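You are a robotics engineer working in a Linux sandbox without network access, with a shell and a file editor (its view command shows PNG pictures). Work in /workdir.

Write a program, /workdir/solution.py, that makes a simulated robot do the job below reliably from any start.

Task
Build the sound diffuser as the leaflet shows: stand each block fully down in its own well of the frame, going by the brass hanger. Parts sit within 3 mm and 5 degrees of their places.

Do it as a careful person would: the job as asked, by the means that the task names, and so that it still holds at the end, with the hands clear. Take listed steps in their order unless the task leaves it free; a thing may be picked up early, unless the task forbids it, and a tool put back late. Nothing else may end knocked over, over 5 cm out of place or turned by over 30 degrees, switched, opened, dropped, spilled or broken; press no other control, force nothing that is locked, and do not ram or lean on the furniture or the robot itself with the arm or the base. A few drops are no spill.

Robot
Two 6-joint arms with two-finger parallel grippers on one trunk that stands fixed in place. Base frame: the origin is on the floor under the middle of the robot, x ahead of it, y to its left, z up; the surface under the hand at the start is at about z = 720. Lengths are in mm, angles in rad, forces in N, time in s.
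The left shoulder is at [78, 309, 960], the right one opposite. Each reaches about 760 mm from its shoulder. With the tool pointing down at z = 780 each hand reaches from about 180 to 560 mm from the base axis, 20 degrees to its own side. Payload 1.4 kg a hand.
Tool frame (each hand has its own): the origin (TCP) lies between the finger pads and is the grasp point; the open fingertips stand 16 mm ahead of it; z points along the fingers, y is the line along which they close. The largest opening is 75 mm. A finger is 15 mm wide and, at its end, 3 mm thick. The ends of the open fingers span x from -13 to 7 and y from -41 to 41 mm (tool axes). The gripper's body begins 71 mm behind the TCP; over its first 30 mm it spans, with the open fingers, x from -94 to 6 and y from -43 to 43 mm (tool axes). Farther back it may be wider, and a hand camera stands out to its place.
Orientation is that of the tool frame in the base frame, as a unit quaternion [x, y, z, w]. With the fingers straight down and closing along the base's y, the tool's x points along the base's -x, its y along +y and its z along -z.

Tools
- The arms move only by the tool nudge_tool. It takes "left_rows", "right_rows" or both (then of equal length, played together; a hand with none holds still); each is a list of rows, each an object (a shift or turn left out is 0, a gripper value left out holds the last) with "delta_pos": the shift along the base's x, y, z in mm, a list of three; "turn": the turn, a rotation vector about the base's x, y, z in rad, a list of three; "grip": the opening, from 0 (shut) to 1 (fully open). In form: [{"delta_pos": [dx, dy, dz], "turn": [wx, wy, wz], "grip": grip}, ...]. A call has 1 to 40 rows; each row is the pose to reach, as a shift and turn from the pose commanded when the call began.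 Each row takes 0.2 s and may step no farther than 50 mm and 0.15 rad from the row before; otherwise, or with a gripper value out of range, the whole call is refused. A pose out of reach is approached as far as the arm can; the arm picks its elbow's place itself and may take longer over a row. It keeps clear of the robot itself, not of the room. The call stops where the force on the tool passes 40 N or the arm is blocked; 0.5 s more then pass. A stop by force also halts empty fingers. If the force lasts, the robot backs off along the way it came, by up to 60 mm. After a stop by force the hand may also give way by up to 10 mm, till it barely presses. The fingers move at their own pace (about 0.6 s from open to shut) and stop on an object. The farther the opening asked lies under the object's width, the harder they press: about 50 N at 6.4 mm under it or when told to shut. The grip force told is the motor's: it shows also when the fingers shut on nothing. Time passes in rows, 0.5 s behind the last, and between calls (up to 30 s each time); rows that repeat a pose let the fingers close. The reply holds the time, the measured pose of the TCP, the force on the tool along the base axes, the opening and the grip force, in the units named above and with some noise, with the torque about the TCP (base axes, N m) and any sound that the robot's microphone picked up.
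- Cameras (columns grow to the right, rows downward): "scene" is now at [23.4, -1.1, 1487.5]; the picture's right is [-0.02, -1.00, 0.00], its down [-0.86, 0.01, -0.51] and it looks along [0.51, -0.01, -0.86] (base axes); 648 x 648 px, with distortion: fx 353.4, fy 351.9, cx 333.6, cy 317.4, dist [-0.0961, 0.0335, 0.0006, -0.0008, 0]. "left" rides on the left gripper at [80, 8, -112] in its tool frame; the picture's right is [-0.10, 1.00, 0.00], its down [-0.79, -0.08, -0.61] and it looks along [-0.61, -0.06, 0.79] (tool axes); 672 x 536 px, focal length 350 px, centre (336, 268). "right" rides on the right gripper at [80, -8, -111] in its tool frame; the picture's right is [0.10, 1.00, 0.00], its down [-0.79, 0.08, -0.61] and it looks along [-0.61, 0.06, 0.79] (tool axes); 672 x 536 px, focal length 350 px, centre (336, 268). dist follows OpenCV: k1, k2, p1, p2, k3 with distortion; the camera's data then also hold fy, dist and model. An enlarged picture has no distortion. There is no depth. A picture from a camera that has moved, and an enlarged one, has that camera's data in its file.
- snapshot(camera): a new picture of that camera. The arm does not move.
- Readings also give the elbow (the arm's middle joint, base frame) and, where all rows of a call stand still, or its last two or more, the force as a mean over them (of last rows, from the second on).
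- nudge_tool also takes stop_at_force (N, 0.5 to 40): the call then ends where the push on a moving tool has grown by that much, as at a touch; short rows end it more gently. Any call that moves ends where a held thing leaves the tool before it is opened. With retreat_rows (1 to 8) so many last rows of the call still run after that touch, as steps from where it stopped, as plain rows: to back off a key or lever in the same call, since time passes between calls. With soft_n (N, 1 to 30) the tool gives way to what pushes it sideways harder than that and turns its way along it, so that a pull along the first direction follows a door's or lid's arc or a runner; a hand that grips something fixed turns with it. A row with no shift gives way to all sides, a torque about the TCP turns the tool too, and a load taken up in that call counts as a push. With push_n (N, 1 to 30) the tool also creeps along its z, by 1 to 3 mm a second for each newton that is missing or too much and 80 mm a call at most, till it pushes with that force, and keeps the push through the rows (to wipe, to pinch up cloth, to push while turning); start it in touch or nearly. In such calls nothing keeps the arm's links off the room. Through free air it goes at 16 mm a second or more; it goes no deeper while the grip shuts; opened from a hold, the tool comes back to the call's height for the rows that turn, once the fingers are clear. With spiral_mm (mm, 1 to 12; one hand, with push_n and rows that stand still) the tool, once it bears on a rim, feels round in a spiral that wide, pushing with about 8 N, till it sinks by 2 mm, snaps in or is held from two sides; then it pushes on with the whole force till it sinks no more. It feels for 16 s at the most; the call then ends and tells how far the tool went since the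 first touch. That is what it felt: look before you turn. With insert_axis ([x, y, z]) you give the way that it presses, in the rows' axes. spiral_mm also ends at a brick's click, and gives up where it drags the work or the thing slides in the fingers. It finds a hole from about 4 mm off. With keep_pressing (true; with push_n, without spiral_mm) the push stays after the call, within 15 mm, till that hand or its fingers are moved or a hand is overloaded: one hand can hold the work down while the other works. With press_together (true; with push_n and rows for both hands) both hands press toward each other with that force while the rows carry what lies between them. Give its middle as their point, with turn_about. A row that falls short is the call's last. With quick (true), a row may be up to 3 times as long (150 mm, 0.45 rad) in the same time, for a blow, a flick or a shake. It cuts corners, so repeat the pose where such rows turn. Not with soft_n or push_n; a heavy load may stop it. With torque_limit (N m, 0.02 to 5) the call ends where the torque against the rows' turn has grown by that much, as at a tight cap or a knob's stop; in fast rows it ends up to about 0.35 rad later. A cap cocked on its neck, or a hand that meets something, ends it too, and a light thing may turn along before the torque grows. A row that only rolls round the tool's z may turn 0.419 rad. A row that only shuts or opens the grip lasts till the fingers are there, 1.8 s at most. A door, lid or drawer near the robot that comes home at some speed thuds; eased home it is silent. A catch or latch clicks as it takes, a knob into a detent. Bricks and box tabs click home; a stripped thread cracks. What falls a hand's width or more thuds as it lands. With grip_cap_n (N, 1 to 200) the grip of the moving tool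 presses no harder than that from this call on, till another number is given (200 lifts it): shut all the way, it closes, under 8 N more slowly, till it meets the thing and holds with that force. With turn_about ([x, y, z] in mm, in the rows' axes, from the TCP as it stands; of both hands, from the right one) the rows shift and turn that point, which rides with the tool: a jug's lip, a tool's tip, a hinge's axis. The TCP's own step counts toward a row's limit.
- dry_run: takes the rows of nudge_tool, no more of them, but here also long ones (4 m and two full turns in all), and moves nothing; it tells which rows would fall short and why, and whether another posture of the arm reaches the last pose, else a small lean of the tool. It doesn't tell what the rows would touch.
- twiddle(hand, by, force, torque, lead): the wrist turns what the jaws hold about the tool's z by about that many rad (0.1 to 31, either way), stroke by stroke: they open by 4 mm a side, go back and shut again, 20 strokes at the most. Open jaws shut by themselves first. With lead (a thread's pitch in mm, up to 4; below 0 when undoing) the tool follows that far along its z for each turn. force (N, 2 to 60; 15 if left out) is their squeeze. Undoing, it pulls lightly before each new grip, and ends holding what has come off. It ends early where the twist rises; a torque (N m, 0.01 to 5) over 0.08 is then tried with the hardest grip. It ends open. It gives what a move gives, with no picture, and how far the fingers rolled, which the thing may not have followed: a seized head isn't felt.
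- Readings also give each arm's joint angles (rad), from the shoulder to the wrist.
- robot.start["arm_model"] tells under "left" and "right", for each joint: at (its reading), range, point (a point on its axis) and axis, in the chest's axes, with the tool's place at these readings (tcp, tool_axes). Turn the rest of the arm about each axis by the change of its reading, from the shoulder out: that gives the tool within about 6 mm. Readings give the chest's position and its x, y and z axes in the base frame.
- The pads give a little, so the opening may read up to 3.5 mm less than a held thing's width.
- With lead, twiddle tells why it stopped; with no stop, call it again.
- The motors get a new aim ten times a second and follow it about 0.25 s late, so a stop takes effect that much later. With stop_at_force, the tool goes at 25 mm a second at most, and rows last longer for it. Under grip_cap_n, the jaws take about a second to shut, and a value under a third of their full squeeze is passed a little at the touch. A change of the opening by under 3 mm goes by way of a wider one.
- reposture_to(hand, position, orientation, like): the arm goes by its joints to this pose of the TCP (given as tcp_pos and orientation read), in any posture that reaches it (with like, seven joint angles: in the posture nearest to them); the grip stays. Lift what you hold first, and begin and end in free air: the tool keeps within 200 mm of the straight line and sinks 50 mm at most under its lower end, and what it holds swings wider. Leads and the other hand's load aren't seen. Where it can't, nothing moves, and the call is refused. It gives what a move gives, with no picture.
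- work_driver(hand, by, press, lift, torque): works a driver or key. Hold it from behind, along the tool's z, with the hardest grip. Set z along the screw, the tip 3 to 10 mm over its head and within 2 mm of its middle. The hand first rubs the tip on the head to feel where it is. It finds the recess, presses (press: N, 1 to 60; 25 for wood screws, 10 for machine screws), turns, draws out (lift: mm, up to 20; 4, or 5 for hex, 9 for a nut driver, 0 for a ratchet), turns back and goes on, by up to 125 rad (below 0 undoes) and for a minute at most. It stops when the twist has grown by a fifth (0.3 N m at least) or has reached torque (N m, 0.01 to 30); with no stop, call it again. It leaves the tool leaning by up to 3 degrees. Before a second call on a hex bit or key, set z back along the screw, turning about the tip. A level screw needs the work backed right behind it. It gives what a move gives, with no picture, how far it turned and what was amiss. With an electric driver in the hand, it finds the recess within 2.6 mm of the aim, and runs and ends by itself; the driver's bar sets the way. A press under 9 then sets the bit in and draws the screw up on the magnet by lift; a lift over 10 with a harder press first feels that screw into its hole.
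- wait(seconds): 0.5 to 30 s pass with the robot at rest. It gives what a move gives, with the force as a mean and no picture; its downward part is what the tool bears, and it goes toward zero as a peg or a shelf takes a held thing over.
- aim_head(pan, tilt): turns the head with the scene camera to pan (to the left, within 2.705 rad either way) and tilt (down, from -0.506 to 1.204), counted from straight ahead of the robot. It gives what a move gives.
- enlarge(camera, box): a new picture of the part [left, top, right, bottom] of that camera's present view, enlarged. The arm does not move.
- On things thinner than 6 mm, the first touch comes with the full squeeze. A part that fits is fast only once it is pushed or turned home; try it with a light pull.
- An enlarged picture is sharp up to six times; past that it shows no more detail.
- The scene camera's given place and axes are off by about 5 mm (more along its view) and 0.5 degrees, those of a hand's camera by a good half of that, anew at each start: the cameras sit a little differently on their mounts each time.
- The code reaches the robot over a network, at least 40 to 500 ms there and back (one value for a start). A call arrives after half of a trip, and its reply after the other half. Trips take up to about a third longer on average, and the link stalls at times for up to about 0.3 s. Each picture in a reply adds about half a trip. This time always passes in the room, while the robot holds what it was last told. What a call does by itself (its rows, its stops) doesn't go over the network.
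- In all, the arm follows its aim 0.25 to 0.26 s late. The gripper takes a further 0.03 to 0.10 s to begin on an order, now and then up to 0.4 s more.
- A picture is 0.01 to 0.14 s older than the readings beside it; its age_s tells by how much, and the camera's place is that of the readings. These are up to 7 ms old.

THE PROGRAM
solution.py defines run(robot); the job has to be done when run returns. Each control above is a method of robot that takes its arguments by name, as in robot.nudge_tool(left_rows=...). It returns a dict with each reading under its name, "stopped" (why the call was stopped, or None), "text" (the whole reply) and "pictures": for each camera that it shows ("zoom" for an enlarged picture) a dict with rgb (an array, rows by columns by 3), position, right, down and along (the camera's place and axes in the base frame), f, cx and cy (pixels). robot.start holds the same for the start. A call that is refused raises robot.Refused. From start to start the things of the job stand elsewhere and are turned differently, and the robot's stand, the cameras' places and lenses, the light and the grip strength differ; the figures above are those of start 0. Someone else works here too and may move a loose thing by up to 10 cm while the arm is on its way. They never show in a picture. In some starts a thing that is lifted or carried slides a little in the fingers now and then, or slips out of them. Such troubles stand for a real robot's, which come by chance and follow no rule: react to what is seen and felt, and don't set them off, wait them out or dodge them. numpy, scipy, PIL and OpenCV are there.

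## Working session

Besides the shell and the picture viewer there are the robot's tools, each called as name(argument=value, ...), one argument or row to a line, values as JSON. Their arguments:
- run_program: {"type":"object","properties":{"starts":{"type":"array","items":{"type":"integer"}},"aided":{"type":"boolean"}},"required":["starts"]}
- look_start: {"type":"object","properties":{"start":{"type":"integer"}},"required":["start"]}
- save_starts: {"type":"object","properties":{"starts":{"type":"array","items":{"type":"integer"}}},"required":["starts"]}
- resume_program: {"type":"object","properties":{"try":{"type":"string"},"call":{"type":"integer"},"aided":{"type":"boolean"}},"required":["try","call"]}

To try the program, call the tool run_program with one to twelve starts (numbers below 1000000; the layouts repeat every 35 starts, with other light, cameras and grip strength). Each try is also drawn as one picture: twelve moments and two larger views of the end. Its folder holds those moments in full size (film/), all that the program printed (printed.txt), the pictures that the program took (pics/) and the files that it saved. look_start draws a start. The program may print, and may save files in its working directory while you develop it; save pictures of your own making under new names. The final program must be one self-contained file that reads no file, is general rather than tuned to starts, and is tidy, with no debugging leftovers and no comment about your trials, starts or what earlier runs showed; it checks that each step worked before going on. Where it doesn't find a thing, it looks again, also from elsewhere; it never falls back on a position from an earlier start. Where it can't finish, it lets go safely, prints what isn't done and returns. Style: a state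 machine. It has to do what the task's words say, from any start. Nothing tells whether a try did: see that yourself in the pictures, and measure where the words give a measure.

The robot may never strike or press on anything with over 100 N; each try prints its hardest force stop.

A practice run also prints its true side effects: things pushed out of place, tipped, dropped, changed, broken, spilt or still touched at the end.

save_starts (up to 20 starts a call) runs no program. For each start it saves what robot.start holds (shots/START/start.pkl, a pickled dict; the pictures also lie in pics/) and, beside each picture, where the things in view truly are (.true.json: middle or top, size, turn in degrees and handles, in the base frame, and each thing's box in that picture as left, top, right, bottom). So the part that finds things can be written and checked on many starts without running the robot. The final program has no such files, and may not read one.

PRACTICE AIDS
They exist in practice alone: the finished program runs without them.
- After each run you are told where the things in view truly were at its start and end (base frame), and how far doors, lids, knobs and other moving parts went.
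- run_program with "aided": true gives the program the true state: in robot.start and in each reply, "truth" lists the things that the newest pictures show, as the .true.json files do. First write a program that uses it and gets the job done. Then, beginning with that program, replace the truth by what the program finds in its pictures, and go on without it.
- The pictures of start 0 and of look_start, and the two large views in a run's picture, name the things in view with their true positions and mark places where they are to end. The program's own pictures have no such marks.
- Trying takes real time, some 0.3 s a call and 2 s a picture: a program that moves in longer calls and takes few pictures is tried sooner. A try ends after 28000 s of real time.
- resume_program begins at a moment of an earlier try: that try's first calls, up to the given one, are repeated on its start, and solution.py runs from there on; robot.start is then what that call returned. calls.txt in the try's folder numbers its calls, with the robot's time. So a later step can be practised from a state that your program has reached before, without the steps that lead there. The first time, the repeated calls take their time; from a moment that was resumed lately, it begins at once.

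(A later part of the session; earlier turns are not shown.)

```bash
cd /workdir && cat src/a_base.py src/b_things.py src/d_robot.py
```

```text
"""Builds the sound diffuser: stands nine blocks in the wells of the frame as the leaflet shows.

The head camera finds the frame, its hanger, the blocks and the leaflet's plan. The arms' readings are too
rough for the wells, so every grasp and every insertion is steered by fitting box models of the things to
the hand camera's pictures. A state machine (Job, at the end) runs the steps and checks each of them.

Lengths are in mm and angles in rad. A pose is a 4 x 4 matrix; a twist is (shift, turn) about the origin.
"""
import dataclasses
import enum
import itertools

import cv2
import numpy as np
from scipy.optimize import linear_sum_assignment
from scipy.spatial.transform import Rotation

DEG = np.pi / 180
X, Y, Z = np.eye(3)

TABLE_Z = 720.0
TRAY_FLOOR = 5.0
TRAY_RIM = 12.0
BLOCK_WIDTH = 45.0
BLOCK_CHAMFER = 2.0
BLOCK_HEIGHT = {"brown": 40.0, "yellow": 60.0, "blue": 80.0, "red": 100.0}  # in the order of the leaflet's steps
BLOCK_COUNT = {"brown": 2, "yellow": 3, "blue": 2, "red": 2}
FRAME_WIDTH = 165.0
FRAME_HEIGHT = 36.0
WELL_PITCH = 50.4
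WELL_WIDTH = 46.4
WELL_DEPTH = 18.0
WELLS = list(itertools.product((-1, 0, 1), repeat=2))


# ---------------------------------------------------------------- geometry

def pose(rotation=np.eye(3), position=(0, 0, 0)):
    matrix = np.eye(4)
    matrix[:3, :3] = rotation
    matrix[:3, 3] = position
    return matrix


def turned(vector):
    return Rotation.from_rotvec(vector).as_matrix()


def turn_of(rotation):
    return Rotation.from_matrix(rotation).as_rotvec()


def inverse(matrix):
    return pose(matrix[:3, :3].T, -matrix[:3, :3].T @ matrix[:3, 3])


def shifted(matrix, shift):
    return pose(matrix[:3, :3], matrix[:3, 3] + shift)


def to_world(matrix, points):
    return points @ matrix[:3, :3].T + matrix[:3, 3]


def at_each(matrices, points):
    """The points as placed by each of several poses."""
    return points @ np.swapaxes(matrices[:, :3, :3], 1, 2) + matrices[:, None, :3, 3]


def to_local(matrix, points):
    return (points - matrix[:3, 3]) @ matrix[:3, :3]


def length(vectors):
    return np.linalg.norm(vectors, axis=-1)


def unit(vectors):
    return vectors / (length(vectors)[..., None] + 1e-12)


def difference(start, end):
    """The shift and the turn that lead from one pose to another."""
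    return end[:3, 3] - start[:3, 3], turn_of(end[:3, :3] @ start[:3, :3].T)


def twists(centre, shifts=(), turns=()):
    """Twists, as columns, for the given shifts and for the given turns about centre."""
    columns = [np.r_[shift, 0, 0, 0] for shift in shifts] + [np.r_[np.cross(centre, turn), turn] for turn in turns]
    return np.array(columns, float).T


def motions(rows, centre):
    """The rigid motions for small twists (one a row), exact in their turn about centre."""
    result = np.tile(np.eye(4), (len(rows), 1, 1))
    result[:, :3, :3] = turned(rows[:, 3:])
    result[:, :3, 3] = rows[:, :3] + np.cross(rows[:, 3:], centre) + centre - result[:, :3, :3] @ centre
    return result


def grid(*axes):
    return np.array(list(itertools.product(*axes)), float)


def spaced(low, high, step):
    return np.linspace(low, high, max(2, int(round((high - low) / step)) + 1))


# ---------------------------------------------------------------- models of the things

# Kinds of points. A glancing one is on the contour of a face that is seen so flatly that it loses its colour.
CONTOUR, GLANCING, CREASE, RIM, FACE = range(5)
GLANCE = 0.4
QUARTER_TURNS = [pose(turned(quarter * 90 * DEG * Z)) for quarter in range(4)]
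FLAT_STANCES = [[turned(yaw * DEG * Z) for yaw in range(0, 90, 10)],
                [turned(yaw * DEG * Z) @ turned(90 * DEG * Y) for yaw in range(0, 180, 10)]]
TILTED_STANCES = Rotation.random(400, random_state=0).as_matrix()
# Points of the hanger around its hole, in the frame's axes.
HANGER = np.array([(-FRAME_WIDTH / 2 - 13 + x, y, 2 - FRAME_HEIGHT / 2)
                   for x, y in grid(spaced(-12, 9, 3), spaced(-12, 12, 3)) if 6 < np.hypot(x, y) < 13])


class Outline:
    """Sample points of a thing as one camera sees it, each with its kind and its outward direction."""

    def __init__(self, points, outward, kinds):
        self.points, self.outward, self.kinds = points, outward, kinds

    def __len__(self):
        return len(self.kinds)

    def __getitem__(self, which):
        return Outline(self.points[which], self.outward[which], self.kinds[which])

    def __add__(self, other):
        return Outline(np.r_[self.points, other.points], np.r_[self.outward, other.outward],
                       np.r_[self.kinds, other.kinds])


class Box:
    """A solid box, as an obstacle and as something that hides other things."""

    def __init__(self, place, size):
        self.pose = place
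        self.half = np.array(size, float) / 2

    @property
    def centre(self):
        return self.pose[:3, 3]

    def corners(self):
        return to_world(self.pose, grid((-1, 1), (-1, 1), (-1, 1)) * self.half)

    def surface(self, step):
        points = grid(*(spaced(-half, half, step) for half in self.half))
        return to_world(self.pose, points[np.isclose(np.abs(points), self.half).any(axis=1)])

    def top(self):
        return self.centre[2] + np.abs(self.pose[2, :3]) @ self.half

    def bottom(self):
        return 2 * self.centre[2] - self.top()

    def distance(self, points):
        """Signed distance of the points from the box."""
        beyond = np.abs(to_local(self.pose, points)) - self.half
        return length(np.maximum(beyond, 0)) + np.minimum(beyond.max(axis=-1), 0)

    def hides(self, eye, points, margin=0.0):
        origin = to_local(self.pose, eye)
        rays = to_local(self.pose, points) - origin + 1e-9
        first, second = (-self.half - margin - origin) / rays, (self.half + margin - origin) / rays
        entry, leave = np.minimum(first, second).max(axis=-1), np.maximum(first, second).min(axis=-1)
        return (entry < leave) & (entry < 1) & (leave > 0)


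WORK_AREA = Box(pose(position=(470, 0, TABLE_Z)), (620, 1400, 400))
TABLE_WITH_TRAYS = Box(WORK_AREA.pose, (900, 1600, 2 * TRAY_RIM))
ROBOT_BODY = Box(pose(position=(0, 0, 950)), (330, 900, 500))


class Thing(Box):
    """A box of one colour whose edges can be matched to pictures."""

    def __init__(self, colour, place, size, chamfer, step):
        super().__init__(place, size)
        self.colour, self.chamfer = colour, chamfer
        axes, edges, faces = np.eye(3), [], []
        for along, a, b in ((0, 1, 2), (1, 2, 0), (2, 0, 1)):
            for sign_a, sign_b, at in grid((-1, 1), (-1, 1), spaced(4 - self.half[along], self.half[along] - 4, step)):
                first, second = sign_a * axes[a], sign_b * axes[b]
                edges.append(((first + second) * (self.half - chamfer) + at * axes[along], first, second))
            inner = [spaced(7 - self.half[k], self.half[k] - 7, 3.5 * step) for k in (a, b)]
            for sign, u, v in grid((-1, 1), *inner):
                faces.append((sign * axes[along] * self.half + u * axes[a] + v * axes[b], sign * axes[along]))
        self.edges, self.faces = np.swapaxes(edges, 0, 1), np.swapaxes(faces, 0, 1)

    def local_outline(self, eye):
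        core, first, second = self.edges
        view = unit(eye - core - self.chamfer * (first + second))
        facing = np.array([(view * first).sum(axis=1), (view * second).sum(axis=1)])
        outward = unit(np.cross(np.cross(first, second), view))
        outward *= np.where((outward * (first + second)).sum(axis=1) < 0, -1, 1)[:, None]
        contour = (facing[0] > 0) != (facing[1] > 0)
        outer = np.where(((outward * (first - second)).sum(axis=1) > 0)[:, None], first, second)
        points = core + self.chamfer * np.where(contour[:, None], outer, (first + second) / 2)
        kinds = np.where(contour, np.where(facing.max(axis=0) < GLANCE, GLANCING, CONTOUR), CREASE)
        edges = Outline(points, outward, kinds)[contour | (facing.min(axis=0) > 0.12)]
        points, normals = self.faces
        faces = Outline(points, normals, np.full(len(points), FACE))
        return edges + faces[(unit(eye - points) * normals).sum(axis=1) > GLANCE]

    def outline(self, eye):
        local = self.local_outline(to_local(self.pose, eye))
        return Outline(to_world(self.pose, local.points), local.outward @ self.pose[:3, :3].T, local.kinds)

    def freedom(self, shift, turn, lift=0.0, tilt=0.0):
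        """How far the thing may be off its pose: along the table, about the vertical, in height, in tilt."""
        return twists(self.centre, (shift * X, shift * Y, lift * Z), (tilt * X, tilt * Y, turn * Z))


class Block(Thing):
    """A block; its z runs along its height. well is the well that it stands fully down in, if any."""

    def __init__(self, colour, place):
        super().__init__(colour, place, (BLOCK_WIDTH, BLOCK_WIDTH, BLOCK_HEIGHT[colour]), BLOCK_CHAMFER, 4.0)
        self.well, self.held = None, False

    def tilt(self):
        return np.arccos(min(1.0, abs(self.pose[2, 2])))

    def foot(self):
        """The middle of its lower end."""
        return self.centre - np.sign(self.pose[2, 2]) * self.half[2] * self.pose[:3, 2]

    def is_flat(self):
        return np.abs(self.pose[2, :3]).max() > np.cos(2 * DEG)

    def leeway(self):
        """How far the block may be off its pose, as it stands."""
        if self.well:
            return self.freedom(0.4, 0.7 * DEG)
        if self.tilt() < 2 * DEG and self.bottom() < TABLE_Z + 10:
            return self.freedom(2.0, 2 * DEG, 2.0)
        return self.freedom(4.0, 4 * DEG, 5.0, 4 * DEG)


class Frame(Thing):
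    """The frame; once the hanger is known, its x points away from the hanger."""

    def __init__(self, place):
        super().__init__("wood", place, (FRAME_WIDTH, FRAME_WIDTH, FRAME_HEIGHT), 0.6, 6.0)
        rims = []
        for well, inward, at in itertools.product(WELLS, (X, Y, -X, -Y), spaced(-18, 18, 6)):
            middle = np.array([*well, 0]) * WELL_PITCH + self.half[2] * Z
            rims.append((middle - inward * WELL_WIDTH / 2 + at * np.cross(Z, inward), inward))
        self.rims = np.swapaxes(rims, 0, 1)

    def local_outline(self, eye):
        points, inward = self.rims
        outward = unit(np.cross(np.cross(Z, inward), eye - points))
        outward *= np.sign((outward * inward).sum(axis=1))[:, None]
        box = super().local_outline(eye)
        above_shadow = box.points[:, 2] > 8 - self.half[2]
        return box[above_shadow] + Outline(points, outward, np.full(len(points), RIM))

    def mouth(self, well):
        """The pose of the middle of a well's opening."""
        return self.pose @ pose(position=np.array([*well, 0]) * WELL_PITCH + self.half[2] * Z)

    def seat(self, well, colour):
        """The pose of a block that stands fully down in a well."""
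        return self.mouth(well) @ pose(position=(BLOCK_HEIGHT[colour] / 2 - WELL_DEPTH) * Z)

    def well_of(self, block):
        """The well that a block stands fully down in, if any."""
        foot = to_local(self.pose, block.foot())
        well = tuple(int(index) for index in np.round(foot[:2] / WELL_PITCH))
        off = foot - (*(WELL_PITCH * np.array(well)), self.half[2] - WELL_DEPTH)
        return well if well in WELLS and np.abs(off).max() < 2.5 and block.tilt() < 3.5 * DEG else None


# ---------------------------------------------------------------- model of the robot

SIDE = {"left": 1, "right": -1}
FULL_OPENING = 75.0
UPPER_ARM, FOREARM, FOREARM_BEND, WRIST_LINK = 264.0, 252.2, 0.2402, 74.0
SHOULDER_OFFSET = 20.0
WRIST_IN_TOOL = np.array([-44.0, 0.0, -166.3])
# A finger from its tip to its root, in tool axes: z, x of its back edge, thickness.
FINGER = np.array([(16, -4, 2.4), (12, -9, 3.0), (2, -16.8, 4.9), (-12, -28.3, 7.4), (-17, -33, 8.9),
                   (-37, -56, 17.4), (-45, -76, 21), (-50, -96, 23), (-64, -96, 24)])
FINGER_FRONT = 6.4
TOOL_DOWN = np.diag([-1.0, 1.0, -1.0])


def finger_section(z):
    """The x of a finger's back edge and its thickness at z."""
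    return (np.interp(-z, -FINGER[:, 0], FINGER[:, k]) for k in (1, 2))


def tool_axes(heading, lean):
    """The tool pointing down, leant forward about its closing line, with forward at the heading."""
    return turned(heading * Z) @ turned(-lean * Y) @ TOOL_DOWN


def between(start, end, shares):
    """Tool poses on the straight way between two; the heading never passes through backward."""
    shares = np.asarray(shares)[:, None]
    first, last = Rotation.from_matrix([start[:3, :3] @ TOOL_DOWN, end[:3, :3] @ TOOL_DOWN]).as_euler("ZYX")
    poses = np.tile(np.eye(4), (len(shares), 1, 1))
    poses[:, :3, :3] = Rotation.from_euler("ZYX", first + shares * (last - first)).as_matrix() @ TOOL_DOWN
    poses[:, :3, 3] = start[:3, 3] + shares * (end - start)[:3, 3]
    return poses


class Gripper:
    """The shape of a hand, in its tool frame."""

    def __init__(self, side):
        self.parts = [Box(pose(position=centre), size) for centre, size in (
            ((-45, 0, -75), (102, 92, 26)), ((-54, 0, -140), (80, 60, 110)),
            ((30, 5 * side, -122), (100, 16, 10)), ((87, 8 * side, -122), (30, 24, 30)))]
        finger = []
        for z in np.r_[16:-20:-4, -20:-65:-7]:
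            back, thickness = finger_section(z)
            finger += [(x, y, z) for x in spaced(back, FINGER_FRONT, 6 if z > -20 else 12) for y in (0, thickness)]
        self.finger = np.array(finger)
        self.body = np.concatenate([part.surface(18) for part in self.parts])

    def fingers(self, opening):
        finger = self.finger + opening / 2 * Y
        return np.r_[finger, finger * (1, -1, 1)]

    def points(self, opening):
        return np.r_[self.fingers(opening), self.body]

    def hulls(self, opening, camera=True):
        hulls = [part.corners() for part in self.parts[:None if camera else 2]]
        for sign, rows in itertools.product((-1, 1), (FINGER[:5], FINGER[4:6], FINGER[5:])):
            hulls.append(np.array([(x, sign * (opening / 2 + y), z) for z, back, thickness in rows
                                   for x in (back, FINGER_FRONT) for y in (0, thickness)]))
        return hulls


class Fingertips:
    """The open fingers' silhouette in their own camera."""

    colour = "dark"

    def __init__(self, opening):
        self.pose = np.eye(4)
        z = np.arange(13.0, -26.0, -1.0)
        back, thickness = finger_section(z)
        outer = np.c_[np.full_like(z, FINGER_FRONT), opening / 2 + thickness, z]
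        inner = np.c_[back, np.full_like(z, opening / 2), z][z > -8]
        end = np.array([(FINGER_FRONT - 1, opening / 2 + y, FINGER[0, 0]) for y in (0.9, 1.2, 1.5)])
        points = np.r_[outer, inner, end]
        outward = np.repeat([Y, -Y, X], [len(outer), len(inner), len(end)], axis=0)
        along = np.concatenate([np.gradient(part, axis=0) for part in (outer, inner, end)])
        self.points, self.outward, self.along = (np.r_[a, a * (1, -1, 1)] for a in (points, outward, along))

    def outline(self, eye):
        outward = unit(np.cross(self.along, eye - self.points))
        outward *= np.sign((outward * self.outward).sum(axis=1))[:, None]
        return Outline(self.points, outward, np.full(len(outward), CONTOUR))


def corner_angle(first, second, opposite):
    """A triangle's angle between two of its sides."""
    return np.arccos(np.clip((first ** 2 + second ** 2 - opposite ** 2) / (2 * first * second), -1, 1))


class Linkage:
    """An arm's kinematics: a turret, three parallel joints, a swivel and a roll."""

    def __init__(self, hand, start):
        model = start["arm_model"][hand]
        self.side = SIDE[hand]
        self.base = np.array(start["chest position"]) + (*model["point"][0][:2], 0)
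        self.limits = np.delete(model["range"], 2, axis=0)

    def angles(self, tool):
        """The joint angles for a tool pose, or for each of several."""
        x, y, z = np.moveaxis(tool[..., :3, :3] @ WRIST_IN_TOOL + tool[..., :3, 3] - self.base, -1, 0)
        azimuth = np.arctan2(y, x)
        # The tool's axes seen from above: their real parts point outward, their imaginary parts across.
        flat = (tool[..., 0, :3] + 1j * tool[..., 1, :3]) * np.exp(-1j * azimuth)[..., None]
        pitch, swivel = np.arctan2(-tool[..., 2, 2], flat[..., 2].real), np.arcsin(np.clip(flat[..., 2].imag, -1, 1))
        roll = np.arctan2(flat[..., 0].imag, flat[..., 1].imag)
        out, up = np.hypot(x, y) - SHOULDER_OFFSET - WRIST_LINK * np.cos(pitch), z + WRIST_LINK * np.sin(pitch)
        lift = np.arctan2(out, up) - corner_angle(UPPER_ARM, np.hypot(out, up), FOREARM)
        bend = np.pi + FOREARM_BEND - corner_angle(UPPER_ARM, FOREARM, np.hypot(out, up))
        return np.stack([-self.side * azimuth, lift, bend, pitch - lift - bend + np.pi / 2,
                         np.pi / 2 + self.side * swivel, -self.side * roll], axis=-1)

    def room(self, tool):
        """The least angle that a joint has left at a tool pose; a straight elbow counts as an end."""
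        angles = self.angles(tool)
        to_ends = np.minimum(angles - self.limits[:, 0], self.limits[:, 1] - angles).min(axis=-1)
        return np.minimum(to_ends, 0.35 * (angles[..., 2] - FOREARM_BEND) - 0.03)

    def solve(self, tool):
        """The joint angles for a tool pose, with a point and the axis of each joint."""
        angles = self.angles(tool)
        out, across, _ = turned(-self.side * angles[0] * Z).T
        wrist_link = turned(angles[1:4].sum() * across) @ Z
        shoulder, wrist = self.base + SHOULDER_OFFSET * out, to_world(tool, WRIST_IN_TOOL)
        points = [self.base, shoulder, shoulder + UPPER_ARM * turned(angles[1] * across) @ Z,
                  wrist - WRIST_LINK * wrist_link, wrist, wrist]
        axes = [-self.side * Z, across, across, across, self.side * np.cross(wrist_link, across), -self.side * tool[:3, 2]]
        return angles, np.array(points), np.array(axes)

    def jacobian(self, tool):
        """The twist of the tool for each joint, as columns."""
        _, points, axes = self.solve(tool)
        return np.c_[np.cross(points, axes), axes].T


def find_mount(picture, mount, opening):
    """Corrects a hand camera's pose in its tool frame by where it sees the fingers; None if it cannot tell."""
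    tips = Fingertips(opening)
    picture.pose, picture.dim = mount, np.zeros_like(picture.dim)
    light = picture.rgb.mean(axis=2)
    top = int(picture.project(tips.points)[:, 1].min())
    backdrop = np.median(light[max(top - 80, 0):max(top - 20, 10)])
    best = None, 0.75
    for level in (0.55, 0.7, 0.85):
        picture.pose, picture.smoothed = mount, {}
        picture.shares["dark"] = np.clip(0.5 + 6 * (level - light / backdrop), 0, 1)
        fit = Fit([picture], [tips], [([picture], twists(picture.centre, (mount[:3, :3] * (4, 4, 6)).T))])
        fit.search(picture, [tips])
        fit.refine()
        share = Evidence(picture, tips, [tips]).share
        if share > best[1]:
            best = picture.pose, share
    return best[0]
```

```bash
cd /workdir && cat src/e_scene.py; cat dev/debug.py dev/sab.py
```

```text
# ---------------------------------------------------------------- finding the things

def joined(tiles, focal):
    """One picture's data from several enlarged parts of the same view."""
    maps = []
    for tile in tiles:
        scale = focal / tile["f"]
        maps.append(np.c_[scale * np.eye(2), scale * (0.5 - np.array([tile["cx"], tile["cy"]]))])
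    low = np.min([warp[:, 2] for warp in maps], axis=0)
    high = np.max([warp @ (*tile["rgb"].shape[1::-1], 1) for warp, tile in zip(maps, tiles)], axis=0)
    total = 0
    for warp, tile in zip(maps, tiles):
        weight = np.outer(*(np.bartlett(count) for count in tile["rgb"].shape[:2]))[..., None]
        layers = np.dstack([tile["rgb"] * weight, weight]).astype(np.float32)
        total += cv2.warpAffine(layers, warp - np.outer(low, Z), tuple((high - low).astype(int)))
    return dict(tiles[0], rgb=total[..., :3] / (total[..., 3:] + 1e-9), f=focal, cx=0.5 - low[0], cy=0.5 - low[1],
                clear=cv2.erode((total[..., 3] > 0).astype(np.float32), disc(2)))


def blobs(mask, closing, opening):
    """The outer contours of a mask, once gaps and thin parts of the given radii are gone."""
    mask = cv2.morphologyEx(mask.astype(np.uint8), cv2.MORPH_CLOSE, disc(closing))
    mask = cv2.morphologyEx(mask, cv2.MORPH_OPEN, disc(opening))
    return cv2.findContours(mask, cv2.RETR_EXTERNAL, cv2.CHAIN_APPROX_NONE)[0]


def quadrangle(contour):
    """The corners of the four straight sides that best follow a contour."""
    points = contour[:, 0].astype(np.float32)
    rough = cv2.boxPoints(cv2.minAreaRect(points))
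    sides = length(points[:, None] - (rough + np.roll(rough, 1, axis=0)) / 2).argmin(axis=1)
    if np.bincount(sides, minlength=4).min() < 5:
        return rough
    lines = [cv2.fitLine(points[sides == side], cv2.DIST_WELSCH, 1.5, 0.01, 0.01).ravel() for side in range(4)]
    lines = np.array([(dy, -dx, dx * y - dy * x) for dx, dy, x, y in lines])
    corners = np.cross(lines, np.roll(lines, 1, axis=0))
    return corners[:, :2] / corners[:, 2:] if np.abs(corners[:, 2]).min() > 0.5 else rough


def read_plan(picture):
    """The colour for each well, from the leaflet's view from above; None if the picture doesn't show that."""
    colours = [colour for colour, count in BLOCK_COUNT.items() for _ in range(count)]
    paper = cv2.morphologyEx(blurred(picture.rgb, 1.5), cv2.MORPH_CLOSE, np.ones((161, 161), np.uint8))
    inked = (picture.rgb < 0.7 * paper).any(axis=2)
    cells = np.array(WELLS)[:, None] * WELL_PITCH + grid(*[spaced(-10, 10, 5)] * 2)
    corners = np.float32([(1, 1), (-1, 1), (-1, -1), (1, -1)]) * FRAME_WIDTH / 2
    best = None, 0.18
    for contour in blobs(inked, 0, 12):
        quad = cv2.convexHull(quadrangle(contour), clockwise=True)
        if len(quad) != 4 or not np.isclose(cv2.contourArea(contour), cv2.contourArea(quad), rtol=0.15):
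            continue
        maps = [cv2.getPerspectiveTransform(np.roll(corners, turn, axis=0), quad) for turn in range(4)]
        tabs = [-sample(picture.chroma[..., 1], cv2.perspectiveTransform(HANGER[None, :, :2], warp)).mean()
                for warp in maps]
        chroma = sample(picture.chroma, cv2.perspectiveTransform(cells, maps[int(np.argmax(tabs))]))
        misfit = np.array([hue_misfit(chroma, colour).mean(axis=1) for colour in colours]).T
        rows, columns = linear_sum_assignment(misfit)
        worst = (misfit[rows, columns] / 2 + length(chroma.std(axis=1))).max()
        if worst < best[1] and max(tabs) > 0.2 + sorted(tabs)[-2]:
            best = {well: colours[column] for well, column in zip(WELLS, columns)}, worst
    return best[0]


def sweep(picture, thing, things, places, radius, step, axes=(X, Y)):
    """Slides a thing around each of some poses; gives the pose that suits the picture best for each, best first."""
    shifts = grid(*[spaced(-radius, radius, step)] * 2) @ axes
    moves = np.array([pose(position=shift) for shift in shifts])
    found = []
    for thing.pose in places:
        outline = unhidden(picture, thing, things)
        if len(outline) > 10:
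            sigma = max(2, int(0.5 * step * picture.scale(thing.centre)))
            scores = match(picture, thing.colour, outline, moves, sigma) / (len(outline) + 30)
            found.append((scores.max(), moves[scores.argmax()] @ thing.pose))
    return [place for _, place in sorted(found, key=lambda entry: -entry[0])]


class Scene:
    """What is known of the frame and the blocks."""

    def __init__(self):
        self.frame = None
        self.blocks = []
        self.bare_spots = None

    @property
    def things(self):
        return [self.frame] * (self.frame is not None) + self.blocks

    @property
    def seated(self):
        return [block for block in self.blocks if block.well]

    @property
    def loose(self):
        return [block for block in self.blocks if not block.well and not block.held]

    def block_in(self, well):
        return next((block for block in self.blocks if block.well == well), None)

    def missing(self):
        return [colour for colour, count in BLOCK_COUNT.items()
                if sum(block.colour == colour for block in self.blocks) < count]

    def freedom_of(self, thing, scale=1.0):
        """How far a thing may be off its pose; the frame carries the blocks that stand in it."""
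        if thing is self.frame:
            return [thing, *self.seated], scale * thing.freedom(1.2, 0.7 * DEG)
        return [thing], scale * thing.leeway()

    def height_in_well(self, block):
        """How far a block is from being fully down."""
        return block.foot()[2] - self.frame.top() + WELL_DEPTH

    def move_frame(self, place):
        move = place @ inverse(self.frame.pose)
        for thing in (self.frame, *self.seated):
            thing.pose = move @ thing.pose

    def fit_frame(self, picture):
        """Settles the frame on the nearest edges and tells how well it suits them."""
        fit = Fit([picture], self.things, [self.freedom_of(self.frame, 4)])
        fit.search(picture, [self.frame, *self.seated])
        fit.refine(things=[self.frame])
        seen = Evidence(picture, self.frame, self.things)
        return seen.share * seen.count / (seen.count + 10)

    def find_frame(self, picture):
        """Finds the frame where it was, or else anywhere; its turn is kept as near as may be to the old one."""
        known = self.frame and self.frame.pose
        if self.frame and self.fit_frame(picture) > 0.55:
            return True
        probe = Frame(pose(position=(TABLE_Z + FRAME_HEIGHT / 2) * Z))
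        before = probe.pose if known is None else known
        self.frame = self.frame or Frame(before)
        wood = picture.shares["wood"] * picture.clear
        detail = blurred(np.abs(cv2.Laplacian(picture.rgb[..., 1], -1)) * cv2.erode(wood, disc(3)), 40)
        best = before, 0.4
        for _ in range(5):
            pixel = cv2.minMaxLoc(detail)[3]
            cv2.circle(detail, pixel, 110, 0, -1)
            middle = picture.on_plane(pixel, before[2, 3])
            places = [pose(turned(yaw * DEG * Z) @ before[:3, :3], middle) for yaw in range(-45, 45, 5)]
            for place in sweep(picture, probe, [], places, 60, 3)[:2]:
                self.move_frame(place)
                share = self.fit_frame(picture)
                if share > best[1]:
                    best = self.frame.pose, share
            if best[1] > 0.7:
                break
        self.move_frame(best[0])
        if best[0] is before and known is None:
            self.frame = None
        return best[0] is not before

    def hanger_signs(self, picture):
        """For each side of the frame, how much of a hanger's place is in view and how much of that is brass."""
        brass = picture.shares["yellow"] + picture.shares["wood"] * (picture.rgb[..., 0] > 240)
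        signs = []
        for turn in QUARTER_TURNS:
            points = to_world(self.frame.pose @ turn, HANGER)
            pixels = picture.project(points)
            seen = sample(picture.clear, pixels) > 0.99
            for thing in self.things:
                seen &= ~thing.hides(picture.centre, points, 2)
            signs.append((seen.mean(), sample(brass, pixels)[seen].sum() / (seen.sum() + 3)))
        return np.array(signs)

    def find_blocks(self, picture):
        """Keeps the blocks that the picture bears out or cannot show, and looks for the others."""
        unseen = []
        for block in sorted(self.seated + self.loose, key=lambda block: length(block.centre - picture.centre)):
            fit = Fit([picture], self.things, [self.freedom_of(block)])
            fit.refine(things=[block])
            seen = Evidence(picture, block, self.things)
            stays = seen.share > (0.45 if block.well else 0.6) and block.well == self.frame.well_of(block)
            if seen.count < 25 or block.well:
                fit.reset()
            if seen.count < 25:
                unseen += [block] * (not block.well)
            elif not stays:
                note("gone", block.colour, block.well, seen.share, seen.count) #DBG
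                self.blocks.remove(block)
        self.blocks = [block for block in self.blocks if block not in unseen]
        self.add_blocks(picture)
        for block in unseen:
            if block.colour in self.missing():
                self.blocks.append(block)

    def add_blocks(self, picture):
        for stances, enough in ((FLAT_STANCES, 0.75), (FLAT_STANCES, 0.7), (FLAT_STANCES + [TILTED_STANCES], 0.5)):
            for colour, pixel in self.unexplained(picture):
                if colour in self.missing():
                    self.add_block(picture, colour, pixel, stances, enough)

    def unexplained(self, picture):
        """The colour and the middle of each patch that could be a missing block, the nearest first."""
        scale = picture.focal / length(self.frame.centre - picture.centre)
        patches = []
        for colour in self.missing():
            known = picture.cover([block.corners() for block in self.blocks if block.colour == colour], 2)
            mask = (picture.shares[colour] * picture.clear > 0.5) & ~known
            for contour in blobs(mask, 2 * scale, 4 * scale):
                pixel = contour[:, 0].mean(axis=0)
                point = picture.on_plane(pixel, TABLE_Z + 30)
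                if WORK_AREA.distance(point) < 0 and 300 < cv2.contourArea(contour) / picture.scale(point) ** 2 < 16000:
                    patches.append((length(point - picture.centre), colour, pixel))
        return [patch[1:] for patch in sorted(patches, key=lambda patch: patch[0])]

    def add_block(self, picture, colour, pixel, stances, enough):
        """Tries a block in each stance on each support at a pixel, and keeps the best if it is good enough."""
        block = Block(colour, np.eye(4))
        things = [*self.things, block]
        floors = [TABLE_Z + TRAY_FLOOR / 2]
        if self.frame.distance(picture.on_plane(pixel, self.frame.top() + 30) - 30 * Z) < 20:
            floors += [self.frame.top() - WELL_DEPTH, self.frame.top()]
        best = None, enough
        for floor, (rank, rotations) in itertools.product(floors, enumerate(stances)):
            places = [pose(turn, picture.on_plane(pixel, floor + np.abs(turn[2]) @ block.half)) for turn in rotations]
            tilted = rotations is TILTED_STANCES
            for block.pose in sweep(picture, block, things, places, 16 if tilted else 40, 4)[:8 if tilted else 2]:
                fit = Fit([picture], things, [([block], 2 * block.leeway())])
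                if tilted:
                    fit.search(picture, [block])
                fit.refine(things=[block])
                seen = Evidence(picture, block, things)
                share = seen.share * seen.count / (seen.count + 4) - 0.03 * rank ** 2 - 0.3 * self.overlaps(block)
                if share > best[1]:
                    best = block.pose, share
        if best[0] is not None:
            block.pose = best[0]
            block.well = self.frame.well_of(block)
            note("found", colour, block.centre, block.tilt() / DEG, block.well, best[1]) #DBG
            self.blocks.append(block)

    def overlaps(self, block):
        """Whether a block reaches into another thing, or floats or sinks beside the frame."""
        if self.frame.well_of(block):
            return self.block_in(self.frame.well_of(block)) is not None
        core = to_world(block.pose, grid(*[(-0.7, 0, 0.7)] * 3) * block.half)
        floats = block.bottom() > TABLE_Z + 10 and block.is_flat() and self.frame.distance(block.centre) > 52
        sunk = abs(block.bottom() - self.frame.top() + WELL_DEPTH) < 3 and block.is_flat()
        return floats or sunk or any(thing.distance(core).min() < -2 for thing in self.things)


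def bare_spots(picture):
    """Points in front of the robot around which the picture shows nothing but table."""
    light = picture.rgb[..., 1]
    grey = picture.shares["grey"] * picture.clear > 0.5
    spots = grid(spaced(280, 520, 10), spaced(-500, 500, 10), [TABLE_Z])
    pixels = picture.project(spots)
    bare = grey & (light > 0.5 * np.percentile(sample(light, pixels), 60))
    room = cv2.distanceTransform(cv2.medianBlur(bare.astype(np.uint8), 5), cv2.DIST_L2, 5)
    return spots[sample(room, pixels) > 42 * picture.scale(spots)]


import pickle,time,zlib
np.set_printoptions(precision=2,suppress=True,linewidth=170)
def draw(pic,things,k=1):
    im=cv2.resize((pic.rgb*(0.6+0.4*pic.clear[...,None])).clip(0,255).astype('uint8'),None,fx=k,fy=k,interpolation=cv2.INTER_CUBIC)
    for t in things:
        o=in_view(pic,t,things);o=o[o.kinds!=FACE]
        if not len(o):continue
        al=1.0+np.where(o.kinds==CREASE,1.4,0.5)*pic.scale(o.points)
        off,st=find_edges(pic,t.colour,o,max(3,round(al.max())))
        for p,a,b,c in zip(pic.project(o.points),off,st,al):
            cv2.circle(im,tuple((((p+.5)*k-.5)*16).astype(int)),20,(0,255,0) if b>.12 and abs(a)<c else (255,0,255),-1,cv2.LINE_AA,4)
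    return im
_N=[0];_LAST={}
def show(name,pic,things):
    f='d%03d_%s.jpg'%(_N[0],name);cv2.imwrite(f,draw(pic,things)[...,::-1],[1,88]);return f
def d6(a,b):
    s,t=difference(a,b);return np.r_[s,t/DEG].round(1)
_LOG=open('log.txt','w');_T=[0.];_REC=open('rec.pkl','wb')
def note(*a):
    f=lambda x:'%.2f'%x if isinstance(x,(float,np.floating)) else '['+' '.join('%.1f'%v for v in x.ravel())+']' if isinstance(x,np.ndarray) else str(tuple(int(v) for v in x)) if isinstance(x,tuple) else str(x)
    print('%4.0f'%_T[0],*map(f,a),file=_LOG,flush=True)
def desc(t):
    g=t.grasp;return '%s %s->%s (l%d d%.1f x%.1f dr%s c%.1f)'%(t.arm.hand,t.block.colour,t.well or t.target[:3,3].round(),round(np.arcsin(-g[2,0])/DEG),t.block.half[2]-g[2,3],g[0,3],0 if t.push is None else t.push.round(),t.cost)
def note_state(job,state): note('==',state.name,'#%d'%_LAST.get('calls',0));_LAST['state']=state.name
def note_move(arm,reply,commands):
    _T[0]=reply['time_s']
    pickle.dump(dict(kind='move',hand=arm.hand,t=_T[0],state=_LAST.get('state'),start=arm.command,command=commands[-1],n=len(commands),reading=arm.reading,force=arm.force,opening=arm.opening,grip=reply[arm.hand+'_grasp_force'],stopped=reply['stopped']),_REC)
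    if reply['stopped']: note('STOP',arm.hand,len(commands),reply['stopped'][:90],arm.force,arm.opening)
    x=[l for l in reply['text'].splitlines() if not l.startswith(('left','right','chest','head','time_s','stopped'))]
    if x: note('TEXT',str(x)[:200])
def _things(scene): return [(t.colour,t.pose.copy(),getattr(t,'well',None),getattr(t,'held',False)) for t in scene.things]
def note_before(arm,scene,subject,picture):
    _N[0]+=1
    _LAST['rec']=dict(kind='look' if arm else 'survey',n=_N[0],state=_LAST.get('state'),t=_T[0],before=_things(scene),cam0=picture.pose,f=picture.focal,middle=picture.middle,table=picture.table,truth=_LAST.get('truth'),
        jpg=cv2.imencode('.jpg',_LAST['rgb'] if arm else picture.rgb.clip(0,255).astype('uint8'),[1,97,cv2.IMWRITE_JPEG_SAMPLING_FACTOR,cv2.IMWRITE_JPEG_SAMPLING_FACTOR_444])[1],clear=cv2.imencode('.png',picture.clear.astype('uint8'))[1])
    if arm: _LAST['rec'].update(hand=arm.hand,reading=arm.reading,mean=arm.error.mean,cov=arm.error.covariance.astype('f8'),mount=arm.mount,opening=arm.opening,grasp=arm.grasp,known=arm.grasp_known,subject=scene.things.index(subject),tool0=arm.pose)
def _truth(t):
    c=[x for x in _LAST.get('truth') or [] if x['name']==('diffuser frame' if t.colour=='wood' else t.colour+' diffuser block')]
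    if not c: return None
    x=min(c,key=lambda x:length(x['centre']-t.centre));p=np.array(x['centre'],float)
    if t.colour=='wood': p=p+14*turned((x['yaw']+90)*DEG*Z)@X
    return p,x['tilt']
def note_look(arm,scene,subject,picture,fit,seen):
    name=show('look',picture,scene.things)[:4];r=_LAST['rec'];r.update(after=_things(scene),cam=picture.pose,tool=arm.pose);pickle.dump(r,_REC);_REC.flush()
    p=arm.load.foot() if arm.load else arm.pose[:3,3]
    ex=['in',p-to_world(r['tool0']@inverse(arm.pose),p)]
    tf=_truth(scene.frame)
    if tf: _LAST['off']=scene.frame.centre-tf[0]
    if arm.load:
        b=arm.load;foot=to_local(scene.frame.pose,b.foot());w=np.round(foot[:2]/WELL_PITCH)
        ex+=['G',np.r_[arm.grasp[:3,3],np.arcsin(-arm.grasp[2,0])/DEG]]
        if np.abs(w).max()<2: ex+=['foot',(b.foot()-scene.frame.mouth(w)[:3,3]),'rot',min((turn_of(b.pose[:3,:3]@(scene.frame.pose@q)[:3,:3].T)/DEG for q in SYMMETRIES),key=length),'Fz%d'%arm.force[2]]
    b=arm.load or subject;tb=_truth(b)
    if tb and b is not scene.frame: ex+=['ERR',b.centre-tb[0]-_LAST.get('off',0),'t%d'%tb[1]]
    note(name,'s%.1f'%length(fit.state[:6]),' '.join('%s%s%d'%('*'*(t is subject or t is arm.load),t.colour[:2],100*e.share) for t,e in seen.items() if e.count>=15),*ex)
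def note_survey(job,picture):
    sc=job.scene;r=_LAST['rec'];r.update(after=_things(sc),cam=picture.pose);pickle.dump(r,_REC);_REC.flush()
    note(show('survey',picture,sc.things)[:4],job.unknown(),sc.frame and sc.frame.centre,len(sc.bare_spots),' '.join('%s%d'%(t.colour[:2],100*Evidence(picture,t,sc.things).share)+('w' if getattr(t,'well',0) else '') for t in sc.things))
class _Spy:
    def __init__(s,robot): s._r=robot;s.start=robot.start;s.Refused=robot.Refused
    def __getattr__(s,name):
        def call(**k):
            r=getattr(s._r,name)(**k);_LAST['calls']=_LAST.get('calls',0)+1
            if r.get('pictures'): _LAST['truth']=r.get('truth');_LAST['rgb']=np.asarray(list(r['pictures'].values())[0]['rgb'],'uint8')
            return r
        return call
def run(robot): Job(_Spy(robot)).run()
class _Sab(_Spy):
    def nudge_tool(s,**k):
        call=_Spy.__getattr__(s,'nudge_tool');key='left_rows' if 'left_rows' in k else 'right_rows';rows=k[key]
        if 'rng' not in _LAST: _LAST['rng']=np.random.default_rng(int(abs(np.asarray(s.start['pictures']['scene']['rgb']).sum())));_LAST['drops']=0
        if _LAST.get('state')=='CARRY' and len(rows)>6 and _LAST['drops']<6 and _LAST['rng'].random()<0.38:
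            _LAST['drops']+=1;n=int(_LAST['rng'].integers(0,len(rows)-3));note('SABOTAGE',n,len(rows));rows=[dict(r) for r in rows[:n+2]]
            for r in rows[n:]: r['grip']=0.75
            call(**{key:rows});r=dict(call(**{key:[{'grip':0}]}));r['stopped']='sabotage';return r
        return call(**k)
def run(robot): Job(_Sab(robot)).run()
```

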